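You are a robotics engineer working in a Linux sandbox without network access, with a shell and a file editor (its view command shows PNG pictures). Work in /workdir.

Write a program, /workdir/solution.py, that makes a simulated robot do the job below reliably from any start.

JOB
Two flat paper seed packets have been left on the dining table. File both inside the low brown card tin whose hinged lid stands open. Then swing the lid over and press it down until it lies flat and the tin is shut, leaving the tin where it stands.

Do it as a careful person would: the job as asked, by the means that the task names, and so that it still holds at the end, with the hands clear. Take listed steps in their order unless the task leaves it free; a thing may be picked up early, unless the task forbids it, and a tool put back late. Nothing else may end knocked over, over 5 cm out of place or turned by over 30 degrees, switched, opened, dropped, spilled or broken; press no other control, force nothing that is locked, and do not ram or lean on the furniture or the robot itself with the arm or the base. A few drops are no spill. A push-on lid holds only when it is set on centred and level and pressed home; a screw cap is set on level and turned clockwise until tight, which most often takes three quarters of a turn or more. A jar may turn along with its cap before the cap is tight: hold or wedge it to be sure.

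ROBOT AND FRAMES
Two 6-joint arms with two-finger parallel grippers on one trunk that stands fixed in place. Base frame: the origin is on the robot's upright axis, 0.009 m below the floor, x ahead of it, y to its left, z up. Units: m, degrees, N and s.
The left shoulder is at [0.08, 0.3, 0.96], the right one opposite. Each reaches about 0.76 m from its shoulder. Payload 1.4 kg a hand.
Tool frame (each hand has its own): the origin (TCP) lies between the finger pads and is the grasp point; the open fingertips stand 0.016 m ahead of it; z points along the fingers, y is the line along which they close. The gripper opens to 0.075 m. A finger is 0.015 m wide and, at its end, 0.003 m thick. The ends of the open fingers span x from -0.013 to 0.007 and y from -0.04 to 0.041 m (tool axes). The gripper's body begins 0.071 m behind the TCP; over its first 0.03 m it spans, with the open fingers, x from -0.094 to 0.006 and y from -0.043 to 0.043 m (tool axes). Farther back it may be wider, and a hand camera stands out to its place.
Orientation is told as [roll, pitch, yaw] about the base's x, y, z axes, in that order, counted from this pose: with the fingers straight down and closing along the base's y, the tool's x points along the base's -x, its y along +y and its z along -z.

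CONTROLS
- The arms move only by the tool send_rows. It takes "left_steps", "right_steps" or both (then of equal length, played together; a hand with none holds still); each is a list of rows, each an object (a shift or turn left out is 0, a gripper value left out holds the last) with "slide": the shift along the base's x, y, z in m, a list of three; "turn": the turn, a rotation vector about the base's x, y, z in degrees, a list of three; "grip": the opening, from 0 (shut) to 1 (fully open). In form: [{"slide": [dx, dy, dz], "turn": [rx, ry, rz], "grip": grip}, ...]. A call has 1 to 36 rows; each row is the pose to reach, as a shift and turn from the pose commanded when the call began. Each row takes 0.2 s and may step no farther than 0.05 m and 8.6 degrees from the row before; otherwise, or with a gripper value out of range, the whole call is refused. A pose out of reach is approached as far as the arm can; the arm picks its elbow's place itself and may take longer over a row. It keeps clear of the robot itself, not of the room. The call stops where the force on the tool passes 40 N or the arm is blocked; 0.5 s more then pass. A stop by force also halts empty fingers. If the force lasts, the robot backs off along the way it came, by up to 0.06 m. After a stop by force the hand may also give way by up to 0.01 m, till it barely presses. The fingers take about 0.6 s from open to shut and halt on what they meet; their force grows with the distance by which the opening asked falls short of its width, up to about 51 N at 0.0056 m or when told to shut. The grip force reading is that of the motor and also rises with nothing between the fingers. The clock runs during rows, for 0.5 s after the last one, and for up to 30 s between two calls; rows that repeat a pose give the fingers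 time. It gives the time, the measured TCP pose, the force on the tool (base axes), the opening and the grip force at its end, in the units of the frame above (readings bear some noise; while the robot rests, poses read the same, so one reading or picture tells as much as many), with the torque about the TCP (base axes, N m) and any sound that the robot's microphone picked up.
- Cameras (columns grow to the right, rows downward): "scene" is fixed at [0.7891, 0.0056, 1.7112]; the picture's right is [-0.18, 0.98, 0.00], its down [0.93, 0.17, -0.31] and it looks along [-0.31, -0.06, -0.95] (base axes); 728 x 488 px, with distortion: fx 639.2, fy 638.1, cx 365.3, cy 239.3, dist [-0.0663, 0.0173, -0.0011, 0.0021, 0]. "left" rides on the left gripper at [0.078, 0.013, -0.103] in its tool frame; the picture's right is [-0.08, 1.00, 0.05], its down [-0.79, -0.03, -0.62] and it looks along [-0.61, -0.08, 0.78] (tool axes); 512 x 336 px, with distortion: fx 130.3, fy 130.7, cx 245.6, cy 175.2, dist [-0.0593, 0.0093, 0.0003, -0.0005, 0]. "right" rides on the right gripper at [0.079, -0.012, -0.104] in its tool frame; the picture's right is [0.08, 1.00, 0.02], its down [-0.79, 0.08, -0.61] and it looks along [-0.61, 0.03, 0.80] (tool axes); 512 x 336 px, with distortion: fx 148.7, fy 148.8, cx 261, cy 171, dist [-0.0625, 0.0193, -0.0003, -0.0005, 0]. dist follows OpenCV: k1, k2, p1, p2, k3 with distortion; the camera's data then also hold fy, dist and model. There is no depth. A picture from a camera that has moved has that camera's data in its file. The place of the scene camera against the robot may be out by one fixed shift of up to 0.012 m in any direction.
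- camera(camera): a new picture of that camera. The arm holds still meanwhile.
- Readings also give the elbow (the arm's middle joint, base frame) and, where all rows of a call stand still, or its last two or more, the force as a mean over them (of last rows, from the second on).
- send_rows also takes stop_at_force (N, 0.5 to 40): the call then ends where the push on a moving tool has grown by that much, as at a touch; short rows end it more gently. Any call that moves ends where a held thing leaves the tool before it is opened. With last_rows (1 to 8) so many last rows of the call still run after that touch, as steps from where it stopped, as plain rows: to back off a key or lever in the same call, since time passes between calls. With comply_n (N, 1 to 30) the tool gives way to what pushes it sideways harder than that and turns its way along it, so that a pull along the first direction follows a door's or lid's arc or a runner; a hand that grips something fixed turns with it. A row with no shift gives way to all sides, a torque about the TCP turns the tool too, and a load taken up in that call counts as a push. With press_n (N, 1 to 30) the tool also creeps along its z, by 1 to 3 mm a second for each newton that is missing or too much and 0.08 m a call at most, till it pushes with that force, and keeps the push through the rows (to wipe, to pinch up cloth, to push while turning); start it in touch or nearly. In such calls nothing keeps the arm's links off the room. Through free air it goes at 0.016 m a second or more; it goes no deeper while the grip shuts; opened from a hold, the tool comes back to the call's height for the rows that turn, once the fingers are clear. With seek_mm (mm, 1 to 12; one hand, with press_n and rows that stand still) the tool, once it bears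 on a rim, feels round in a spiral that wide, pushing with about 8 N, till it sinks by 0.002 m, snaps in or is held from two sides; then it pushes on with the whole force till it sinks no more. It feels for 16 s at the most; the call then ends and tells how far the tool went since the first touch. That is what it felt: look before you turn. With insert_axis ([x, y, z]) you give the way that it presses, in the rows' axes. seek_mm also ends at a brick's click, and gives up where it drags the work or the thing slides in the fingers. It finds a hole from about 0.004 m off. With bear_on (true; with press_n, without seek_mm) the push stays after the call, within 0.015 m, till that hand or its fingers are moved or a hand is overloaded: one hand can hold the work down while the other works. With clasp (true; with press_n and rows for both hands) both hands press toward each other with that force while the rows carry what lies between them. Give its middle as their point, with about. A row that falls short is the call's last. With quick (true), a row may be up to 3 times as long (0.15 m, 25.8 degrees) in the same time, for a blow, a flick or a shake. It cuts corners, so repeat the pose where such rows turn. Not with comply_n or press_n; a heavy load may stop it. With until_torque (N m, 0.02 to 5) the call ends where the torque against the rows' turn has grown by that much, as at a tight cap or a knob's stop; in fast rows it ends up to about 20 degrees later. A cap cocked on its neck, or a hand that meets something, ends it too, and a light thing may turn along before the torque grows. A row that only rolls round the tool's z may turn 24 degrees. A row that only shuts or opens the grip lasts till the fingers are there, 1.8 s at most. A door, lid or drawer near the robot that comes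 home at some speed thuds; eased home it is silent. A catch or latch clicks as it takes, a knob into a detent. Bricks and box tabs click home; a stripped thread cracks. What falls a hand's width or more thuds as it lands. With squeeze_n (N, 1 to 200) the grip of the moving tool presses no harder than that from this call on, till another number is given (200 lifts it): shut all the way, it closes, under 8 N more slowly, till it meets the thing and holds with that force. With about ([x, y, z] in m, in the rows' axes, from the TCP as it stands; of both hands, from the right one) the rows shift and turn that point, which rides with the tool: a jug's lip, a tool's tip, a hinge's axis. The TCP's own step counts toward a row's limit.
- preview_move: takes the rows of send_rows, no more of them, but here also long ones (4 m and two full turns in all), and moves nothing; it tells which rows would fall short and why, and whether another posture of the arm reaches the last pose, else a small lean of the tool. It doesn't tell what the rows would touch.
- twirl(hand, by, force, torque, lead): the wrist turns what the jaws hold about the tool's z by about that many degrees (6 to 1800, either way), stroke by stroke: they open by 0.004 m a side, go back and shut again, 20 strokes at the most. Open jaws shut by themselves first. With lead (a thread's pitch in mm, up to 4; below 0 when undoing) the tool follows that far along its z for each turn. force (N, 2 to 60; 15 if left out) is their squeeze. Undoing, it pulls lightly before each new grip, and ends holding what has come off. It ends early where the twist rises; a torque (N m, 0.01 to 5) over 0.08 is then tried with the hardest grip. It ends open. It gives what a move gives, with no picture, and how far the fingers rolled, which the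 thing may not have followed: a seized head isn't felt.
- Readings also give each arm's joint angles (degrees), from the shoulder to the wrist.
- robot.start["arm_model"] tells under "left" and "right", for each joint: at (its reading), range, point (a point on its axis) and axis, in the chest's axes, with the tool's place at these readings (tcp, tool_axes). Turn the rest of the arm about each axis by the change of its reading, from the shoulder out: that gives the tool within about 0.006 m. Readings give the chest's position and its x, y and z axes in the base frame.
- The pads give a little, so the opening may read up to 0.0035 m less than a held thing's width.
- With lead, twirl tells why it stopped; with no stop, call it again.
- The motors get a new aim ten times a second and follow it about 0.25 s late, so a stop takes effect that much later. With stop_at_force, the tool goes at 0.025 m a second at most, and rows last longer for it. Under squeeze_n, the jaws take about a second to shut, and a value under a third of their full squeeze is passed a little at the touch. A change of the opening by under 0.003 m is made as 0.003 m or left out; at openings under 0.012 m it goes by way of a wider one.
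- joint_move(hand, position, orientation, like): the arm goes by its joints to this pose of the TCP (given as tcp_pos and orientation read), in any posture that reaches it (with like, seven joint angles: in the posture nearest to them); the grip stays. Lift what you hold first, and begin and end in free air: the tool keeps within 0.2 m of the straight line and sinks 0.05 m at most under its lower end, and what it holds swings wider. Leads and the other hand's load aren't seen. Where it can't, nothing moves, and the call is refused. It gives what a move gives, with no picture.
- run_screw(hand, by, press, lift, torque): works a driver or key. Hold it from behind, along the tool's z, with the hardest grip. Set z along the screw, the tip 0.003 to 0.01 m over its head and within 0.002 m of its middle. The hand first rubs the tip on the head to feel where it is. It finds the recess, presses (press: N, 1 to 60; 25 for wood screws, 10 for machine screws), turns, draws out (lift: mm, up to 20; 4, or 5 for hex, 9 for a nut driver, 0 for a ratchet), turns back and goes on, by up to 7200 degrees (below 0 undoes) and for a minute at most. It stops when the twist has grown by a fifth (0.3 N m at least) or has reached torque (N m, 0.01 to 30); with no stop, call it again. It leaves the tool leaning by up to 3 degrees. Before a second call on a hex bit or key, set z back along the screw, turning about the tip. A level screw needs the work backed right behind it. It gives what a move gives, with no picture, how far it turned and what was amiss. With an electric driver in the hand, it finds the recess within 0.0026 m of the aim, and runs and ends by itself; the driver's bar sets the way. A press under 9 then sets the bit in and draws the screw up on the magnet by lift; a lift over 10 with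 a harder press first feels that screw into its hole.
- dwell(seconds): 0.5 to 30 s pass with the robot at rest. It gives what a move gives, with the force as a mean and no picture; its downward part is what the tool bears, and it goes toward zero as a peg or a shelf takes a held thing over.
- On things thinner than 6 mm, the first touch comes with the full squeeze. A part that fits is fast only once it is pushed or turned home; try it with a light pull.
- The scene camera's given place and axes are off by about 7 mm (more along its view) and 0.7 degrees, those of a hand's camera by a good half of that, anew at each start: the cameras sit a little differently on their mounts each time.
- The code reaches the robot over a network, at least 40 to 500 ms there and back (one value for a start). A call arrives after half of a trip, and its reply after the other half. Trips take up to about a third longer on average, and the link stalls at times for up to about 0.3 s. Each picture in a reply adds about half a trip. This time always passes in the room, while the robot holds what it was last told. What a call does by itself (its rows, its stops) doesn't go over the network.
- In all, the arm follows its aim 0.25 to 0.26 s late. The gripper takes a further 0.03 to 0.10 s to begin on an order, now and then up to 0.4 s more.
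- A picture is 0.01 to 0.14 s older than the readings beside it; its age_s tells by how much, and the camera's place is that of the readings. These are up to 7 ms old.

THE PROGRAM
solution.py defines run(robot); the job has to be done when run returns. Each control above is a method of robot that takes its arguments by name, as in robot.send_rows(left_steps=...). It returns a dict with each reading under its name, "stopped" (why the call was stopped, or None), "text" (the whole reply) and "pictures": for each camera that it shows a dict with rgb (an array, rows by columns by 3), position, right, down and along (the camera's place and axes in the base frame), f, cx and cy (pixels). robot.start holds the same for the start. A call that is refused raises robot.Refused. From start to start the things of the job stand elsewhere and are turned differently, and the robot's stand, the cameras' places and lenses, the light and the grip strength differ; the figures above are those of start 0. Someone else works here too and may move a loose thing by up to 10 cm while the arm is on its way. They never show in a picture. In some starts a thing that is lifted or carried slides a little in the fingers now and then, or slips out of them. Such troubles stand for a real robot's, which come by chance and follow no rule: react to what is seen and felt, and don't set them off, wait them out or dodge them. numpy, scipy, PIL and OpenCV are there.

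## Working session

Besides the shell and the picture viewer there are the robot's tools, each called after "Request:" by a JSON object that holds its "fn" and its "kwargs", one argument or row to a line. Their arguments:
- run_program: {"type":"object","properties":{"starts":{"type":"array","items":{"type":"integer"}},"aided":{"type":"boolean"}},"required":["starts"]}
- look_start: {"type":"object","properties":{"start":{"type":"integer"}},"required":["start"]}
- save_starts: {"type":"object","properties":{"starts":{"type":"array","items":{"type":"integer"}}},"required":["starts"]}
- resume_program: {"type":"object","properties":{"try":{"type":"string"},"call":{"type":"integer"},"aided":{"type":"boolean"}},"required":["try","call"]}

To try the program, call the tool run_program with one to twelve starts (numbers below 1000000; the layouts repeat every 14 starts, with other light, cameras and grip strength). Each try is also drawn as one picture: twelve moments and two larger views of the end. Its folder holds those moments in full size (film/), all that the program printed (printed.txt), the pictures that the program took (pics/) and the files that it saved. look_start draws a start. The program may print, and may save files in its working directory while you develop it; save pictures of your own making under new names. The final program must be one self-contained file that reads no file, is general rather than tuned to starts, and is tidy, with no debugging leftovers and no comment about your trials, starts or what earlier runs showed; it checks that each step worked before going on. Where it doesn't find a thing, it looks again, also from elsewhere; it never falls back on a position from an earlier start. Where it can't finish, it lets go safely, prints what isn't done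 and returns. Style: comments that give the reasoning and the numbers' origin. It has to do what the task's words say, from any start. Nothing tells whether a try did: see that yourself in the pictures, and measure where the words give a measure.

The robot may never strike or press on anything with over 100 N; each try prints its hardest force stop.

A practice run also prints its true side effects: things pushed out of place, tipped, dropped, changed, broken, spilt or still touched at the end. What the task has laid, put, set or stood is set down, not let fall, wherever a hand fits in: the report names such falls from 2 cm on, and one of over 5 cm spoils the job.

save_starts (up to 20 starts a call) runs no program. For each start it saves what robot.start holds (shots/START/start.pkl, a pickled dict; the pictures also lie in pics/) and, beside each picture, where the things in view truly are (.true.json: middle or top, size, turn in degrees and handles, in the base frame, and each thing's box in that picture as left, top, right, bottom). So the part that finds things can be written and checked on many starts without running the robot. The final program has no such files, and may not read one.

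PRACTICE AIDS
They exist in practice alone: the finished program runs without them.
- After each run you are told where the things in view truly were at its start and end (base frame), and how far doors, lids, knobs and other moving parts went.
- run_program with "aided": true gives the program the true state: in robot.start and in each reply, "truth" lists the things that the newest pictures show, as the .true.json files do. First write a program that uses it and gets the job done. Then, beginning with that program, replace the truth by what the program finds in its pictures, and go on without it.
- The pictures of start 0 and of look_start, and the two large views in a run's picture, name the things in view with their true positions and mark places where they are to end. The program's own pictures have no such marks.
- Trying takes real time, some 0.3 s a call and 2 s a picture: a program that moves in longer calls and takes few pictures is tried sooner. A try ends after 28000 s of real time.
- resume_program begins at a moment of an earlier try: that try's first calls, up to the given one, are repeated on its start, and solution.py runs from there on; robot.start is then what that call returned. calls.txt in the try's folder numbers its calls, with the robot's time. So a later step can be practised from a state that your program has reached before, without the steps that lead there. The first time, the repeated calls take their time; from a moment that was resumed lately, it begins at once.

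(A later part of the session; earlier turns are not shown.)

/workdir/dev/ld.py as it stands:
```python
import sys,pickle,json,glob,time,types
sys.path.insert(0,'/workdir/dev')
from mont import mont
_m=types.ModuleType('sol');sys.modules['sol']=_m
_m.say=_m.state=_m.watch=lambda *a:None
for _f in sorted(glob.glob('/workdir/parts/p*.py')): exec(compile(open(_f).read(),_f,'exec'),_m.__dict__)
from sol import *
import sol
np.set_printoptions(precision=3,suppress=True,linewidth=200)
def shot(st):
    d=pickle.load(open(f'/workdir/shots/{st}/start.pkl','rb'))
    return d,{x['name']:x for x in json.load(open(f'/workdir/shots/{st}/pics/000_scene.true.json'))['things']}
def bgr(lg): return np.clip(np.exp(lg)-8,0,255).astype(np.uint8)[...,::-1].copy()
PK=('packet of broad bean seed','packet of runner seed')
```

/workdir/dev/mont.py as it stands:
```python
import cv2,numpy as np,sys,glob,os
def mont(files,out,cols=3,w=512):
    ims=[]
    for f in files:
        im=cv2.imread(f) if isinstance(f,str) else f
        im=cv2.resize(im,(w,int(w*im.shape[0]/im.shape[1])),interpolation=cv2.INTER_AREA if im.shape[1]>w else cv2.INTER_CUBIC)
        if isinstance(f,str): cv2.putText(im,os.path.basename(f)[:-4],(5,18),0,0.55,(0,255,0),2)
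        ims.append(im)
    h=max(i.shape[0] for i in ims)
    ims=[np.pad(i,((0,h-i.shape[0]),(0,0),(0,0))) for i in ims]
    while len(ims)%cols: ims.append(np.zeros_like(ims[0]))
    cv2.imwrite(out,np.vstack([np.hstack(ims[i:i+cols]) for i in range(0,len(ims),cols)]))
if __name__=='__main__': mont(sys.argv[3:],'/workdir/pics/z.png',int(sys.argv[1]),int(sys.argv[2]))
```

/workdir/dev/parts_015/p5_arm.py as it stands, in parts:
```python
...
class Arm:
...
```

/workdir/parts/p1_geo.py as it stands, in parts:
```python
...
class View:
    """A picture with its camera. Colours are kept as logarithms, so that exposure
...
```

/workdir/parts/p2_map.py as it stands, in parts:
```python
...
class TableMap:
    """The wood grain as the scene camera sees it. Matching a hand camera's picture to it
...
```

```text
86 left (89, 89, (1.8)) True [-2.  -4.6  1.7] [-12.4 -15.8  -4.8] [-0.5  0.3 -0.8  1.5  1.  -3.8]
88 left (64, 66, (2.6)) True [ 3.2 -5.3  4.1] [-12.  -15.8  -4.5] [-0.2  0.1 -0.7  0.1  1.2 -3.5]
110 right (83, 84, (6.8)) True [-10.   16.9  -4.1] [  9.3 -10.7  -4.6] [ 0.9  0.6 -0.3  6.8  0.4  5.2]
113 right (235, 241, (5.1)) True [14.7 -4.3  3.5] [ 16.2 -17.8   0.2] [ 1.1  0.8 -0.6  5.3  1.3  6.5]
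117 right (87, 88, (3.4)) True [-8.9  3.8 -3.5] [ 12.6 -16.1  -1.7] [ 1.2  1.  -0.7  6.5  0.7  5.7]
121 right (277, 280, (3.0)) True [ 6.4 -0.2 -1.5] [ 17.5 -15.1  -4.7] [ 1.1  0.8 -0.6  6.3  1.1  6.7]
126 right (114, 115, (5.6)) True [-15.1   7.3  -0.4] [ 7.7 -9.4 -6.6] [ 1.1  0.6 -0.6  7.3  0.4  5.3]
129 right (189, 193, (7.0)) True [18.4 -8.2  2.6] [ 17.  -21.   -2.5] [ 1.3  0.8 -1.   5.6  1.1  6.8]
 z [1.1  4.37 7.  ]
== 015_start7
0 left FAILED (9, 11, (1.0))
0 right (192, 197, (1.2)) True [ -8.2 -13.1   8.5] [-3.6 -6.9  7.2] [-0.1 -0.1 -0.   1.5  1.2  0.5]
5 left (234, 234, (2.0)) True [-15.2 -11.9   5.7] [-15.3 -11.4   3.9] [ 0.3 -0.2 -0.1  0.1  1.4  2.4]
24 left (52, 53, (2.0)) True [-1.3 -5.4  0.2] [-18.4 -15.7   4.9] [ 0.3 -0.2 -0.  -0.2  0.9  2.1]
33 right (108, 109, (3.5)) True [ -9.   -5.6 -12.1] [ -9.4 -12.4  10.9] [-0.1  1.1  0.1  1.5  0.6 -0.3]
35 right (26, 26, (1.3)) True [ 1.   0.4 -2.5] [ -9.  -11.6   8.3] [-0.1  1.1  0.   1.7  0.7 -0.7]
53 left (24, 24, (0.5)) True [ 0.6 -0.2 -0.3] [-17.6 -17.6   5.4] [ 0.3 -0.2  0.  -0.   1.1  2.3]
55 left (23, 23, (0.4)) True [-0.3 -0.1  0.3] [-17.7 -18.4   5.7] [ 0.3 -0.2  0.   0.   1.2  2.1]
63 left FAILED None
67 left FAILED None
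74 left FAILED None
76 left FAILED None
80 left (29, 29, (0.8)) True [ 0.8 -0.6 -0.1] [-13.5 -11.9   6.5] [ 0.5 -0.1  0.2 -0.2  1.4  2. ]
86 right (266, 273, (4.7)) True [5.1 4.3 5.7] [-12.3  -8.2  16.5] [-0.3  1.3  0.1 -0.4  0.9  0.5]
93 right (69, 70, (2.3)) True [ 1.2 -6.7 -1.7] [-8.5 -9.9 14.6] [-0.3  1.2  0.2 -0.1  1.5  0.3]
104 left FAILED None
108 left FAILED None
 z [0.9 2.  4.7]
== 015_start1
0 left FAILED None
0 right (95, 96, (1.7)) True [-3.   5.4  6. ] [2.4 9.6 4.9] [ 0.4  0.   0.   1.2  1.3 -3. ]
5 right (153, 157, (2.0)) True [-2.  -5.1  0.2] [0.4 6.1 5.6] [ 0.6 -0.1  0.1  1.3  2.1 -2.7]
22 left (151, 151, (2.0)) True [  3.   14.2 -12.9] [10.3  8.4  4.9] [-0.1  0.2  0.2  4.  -0.3 -0.8]
28 left (20, 20, (0.7)) True [1.  0.6 0.2] [12.   9.7  4.4] [-0.1  0.2  0.2  3.6 -0.3 -0.6]
30 left (134, 135, (1.9)) True [-4.6 -2.8 -2.2] [10.2  7.3  4.3] [ 0.1  0.2  0.4  4.  -0.5 -0.8]
33 left (24, 24, (1.3)) True [-0.3 -3.6  2. ] [10.6  6.3  4.6] [ 0.4 -0.   0.4  3.8 -0.3 -0.7]
36 left FAILED None
38 left FAILED None
65 right (123, 123, (2.8)) True [ 0.1 -3.6 -5.6] [1.9 5.7 6. ] [ 0.5  0.   0.3  2.5  2.1 -3.6]
71 right (16, 16, (0.4)) True [ 0.3 -0.8  0.6] [3.5 5.6 7.5] [ 0.5  0.   0.3  2.5  2.1 -3.6]
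73 right (128, 129, (1.8)) True [-4.7  1.9 -2.3] [0.4 7.4 6. ] [ 0.5  0.   0.4  2.6  1.9 -3.8]
75 right (69, 72, (1.9)) True [1.5 5.5 2.7] [1.6 8.8 7.3] [ 0.7 -0.1  0.5  2.   1.4 -3.8]
80 right (22, 24, (1.5)) True [ 1.4 -3.  -1.2] [2.9 4.5 6.3] [ 0.7 -0.   0.5  1.7  1.6 -3.3]
96 right FAILED None
101 left (82, 83, (2.2)) True [-6.3  2.4 -3.2] [7.2 7.  3.1] [ 0.4  0.2  0.1  3.7  0.1 -0.3]
 z [0.9 2.  2.8]
== 015_start10
0 left (95, 95, (2.3)) True [ 4.9 -7.6 -4.3] [ -5.8 -16.4  -4.2] [ 0.4 -0.2 -0.1 -2.3  2.8 -2. ]
0 right (175, 176, (1.8)) False [  2.8 -16.2  -5.7] [  8.2 -16.8  -5.3] [-0.3  0.3  0.2  1.1 -0.8  0.5]
30 right (12, 12, (0.6)) True [ 1.  -0.1 -0.8] [ 12.1 -13.7  -9.5] [-0.5  0.1  0.2  2.4 -0.2 -0.5]
37 right (16, 16, (0.5)) True [ 0.5 -1.   0.5] [ 11.9 -13.9  -6.2] [-0.3  0.1  0.1  1.8 -0.9 -0.1]
39 right FAILED None
75 left (85, 85, (3.7)) True [ 2.1  0.8 -9.8] [ -4.6 -18.   -6. ] [ 0.2  0.2 -0.1 -0.6  3.1 -2.8]
77 left (22, 22, (0.9)) True [0.8 2.3 0.1] [ -3.4 -16.1  -5.2] [ 0.2  0.2  0.  -0.6  3.2 -2.9]
81 left (17, 17, (0.5)) True [ 0.2 -0.4 -0.8] [ -2.7 -16.3  -6.3] [ 0.2  0.2  0.  -0.7  3.  -2.8]
116 left (28, 28, (0.7)) True [-0.7  1.7 -0.5] [ -2.1 -16.5  -4. ] [ 0.3  0.2  0.2 -0.6  3.1 -2.8]
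120 left (17, 17, (0.3)) True [-0.6 -0.  -0.8] [ -2.5 -16.8  -4.3] [ 0.3  0.2  0.2 -0.5  3.1 -2.8]
124 left (15, 16, (1.8)) True [-0.1 -2.7  3.4] [ -4.5 -19.1  -2.4] [ 0.5  0.1  0.2 -1.5  2.9 -2.4]
127 left (12, 12, (0.8)) True [-0.3  1.8 -1.6] [ -4.8 -17.4  -3.9] [ 0.5  0.2  0.2 -1.5  3.  -2.1]
129 left FAILED (10, 12, (1.4))
 z [0.9  1.78 3.7 ]
real	0m33.374s
user	0m44.984s
sys	0m2.941s
```

```bash
cd /workdir/dev && cat > t_st.py <<'EOF'
from ld import *
def do(st):
    d,T=shot(st);v=View(d['pictures']['scene']);M=TableMap(v);o=[]
    for s in ('left','right'):
        n=[0];reg=M.register
        def r(*a): n[0]+=1;return reg(*a)
        M.register=r;a=Arm(None,d,s,M);M.register=reg
        o.append((st,s[0],a.located,n[0],M.dbg,a.error))
    return o
from multiprocessing import Pool
with Pool(2) as p: R=sum(p.map(do,range(100)),[])
print('failed',[(r[0]%14,r[1]) for r in R if not r[2]])
for r in R:
    if r[2] and (r[3]>1 or r[4][2]>3.8): print(r[:5],(r[5][:3]*1000).round(),r[5][3:].round(1))
E=np.array([r[5] for r in R if r[2]]);print(E.mean(0),E.std(0),np.abs(E).max(0))
EOF
time python t_st.py | sed 's/np.float64//'
```

```text
Still running in the background as job /tmp/bash_jobs.1000/cfec6f153f28 (pid 5443).
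```

```bash
top -bn1 | head -12; cat /tmp/bash_jobs.1000/cfec6f153f28/stdout /tmp/bash_jobs.1000/cfec6f153f28/stderr
```

```text
top - 20:46:02 up  4:01,  0 users,  load average: 0.02, 0.16, 0.41
Tasks: 85 total, 1 running, 84 sleep, 0 d-sleep, 0 stopped, 0 zombie
%Cpu(s):  2.2 us,  2.2 sy,  0.0 ni, 89.1 id,  0.0 wa,  0.0 hi,  2.2 si,  4.3 st 
MiB Mem :   3984.7 total,   1576.3 free,   2483.5 used,     98.0 buff/cache     
MiB Swap:      0.0 total,      0.0 free,      0.0 used.   1501.2 avail Mem 

  PID USER      PR  NI    VIRT    RES    SHR S  %CPU  %MEM     TIME+ COMMAND
    1 root      10 -10   65224  13256  10016 S   4.9   0.3   0:37.88 process_a+
 5475 agent     20   0    8484   5576   3320 R   4.9   0.1   0:00.01 top
    2 root      20   0       0      0      0 S   0.0   0.0   0:00.00 kthreadd
    3 root      20   0       0      0      0 S   0.0   0.0   0:00.00 pool_work+
    4 root       0 -20       0      0      0 I   0.0   0.0   0:00.00 kworker/R+
```

```bash
kill -- -$(cat /tmp/bash_jobs.1000/cfec6f153f28/pid); cd /workdir/dev && sed -i 's/^    return o$/    del M.register;return o/' t_st.py && time timeout 500 python t_st.py | sed 's/np.float64//'
```

```text
failed [(1, 'l'), (7, 'l'), (11, 'l'), (1, 'r'), (6, 'l'), (6, 'r'), (7, 'l'), (11, 'l'), (1, 'l'), (1, 'r'), (6, 'l'), (6, 'r'), (7, 'l'), (11, 'l'), (11, 'l'), (1, 'l'), (1, 'r'), (6, 'l'), (7, 'l'), (1, 'l'), (1, 'r'), (6, 'l'), (7, 'l'), (7, 'l'), (11, 'l')]
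(2, 'r', True, 3, (83, 83, (3.0))) [  7. -10.   2.] [-0.6  0.3  0.3  4.6  1.1  4.9]
(6, 'l', True, 4, (14, 16, (2.7))) [-10.   9.  12.] [-0.  -0.2 -0.2  0.2  5.4 -2.4]
(6, 'r', True, 3, (48, 53, (1.3))) [3. 5. 1.] [ 0.   0.3  0.2  2.4 -1.3  0.2]
(49, 'l', True, 2, (15, 17, (3.9))) [ -5.   2. -41.] [ 0.2  0.5  0.5 -0.7  0.3 -4.1]
(62, 'r', True, 3, (43, 43, (1.1))) [ 4. -8. -2.] [-0.1  0.1  0.2  1.8 -0.3 -0.3]
(76, 'r', True, 4, (24, 24, (1.2))) [  5. -10.  -7.] [-0.2  0.1  0.1  0.8  0.9  0.4]
(81, 'l', True, 4, (23, 23, (0.9))) [5. 3. 5.] [-0.1  0.1 -0.   0.3 -0.7  1.5]
(85, 'l', True, 4, (15, 16, (2.3))) [-10.   7. -11.] [ 0.1  0.2  0.2  1.4  2.1 -4. ]
(99, 'l', True, 7, (14, 14, (1.8))) [  2. -13.  -3.] [ 0.2  0.1  0.2  2.3 -2.4 -0.3]
(99, 'r', True, 5, (28, 28, (1.7))) [ 3. -5.  4.] [ 0.1  0.   0.   1.5  2.2 -2.9]
[ 0.001 -0.    -0.001 -0.037  0.037  0.03   0.33   0.097 -0.021] [0.01  0.008 0.006 0.199 0.215 0.126 1.533 1.348 2.068] [0.029 0.024 0.041 0.686 0.701 0.52  4.596 5.423 6.261]
real	0m58.820s
user	1m28.878s
sys	0m6.691s
```

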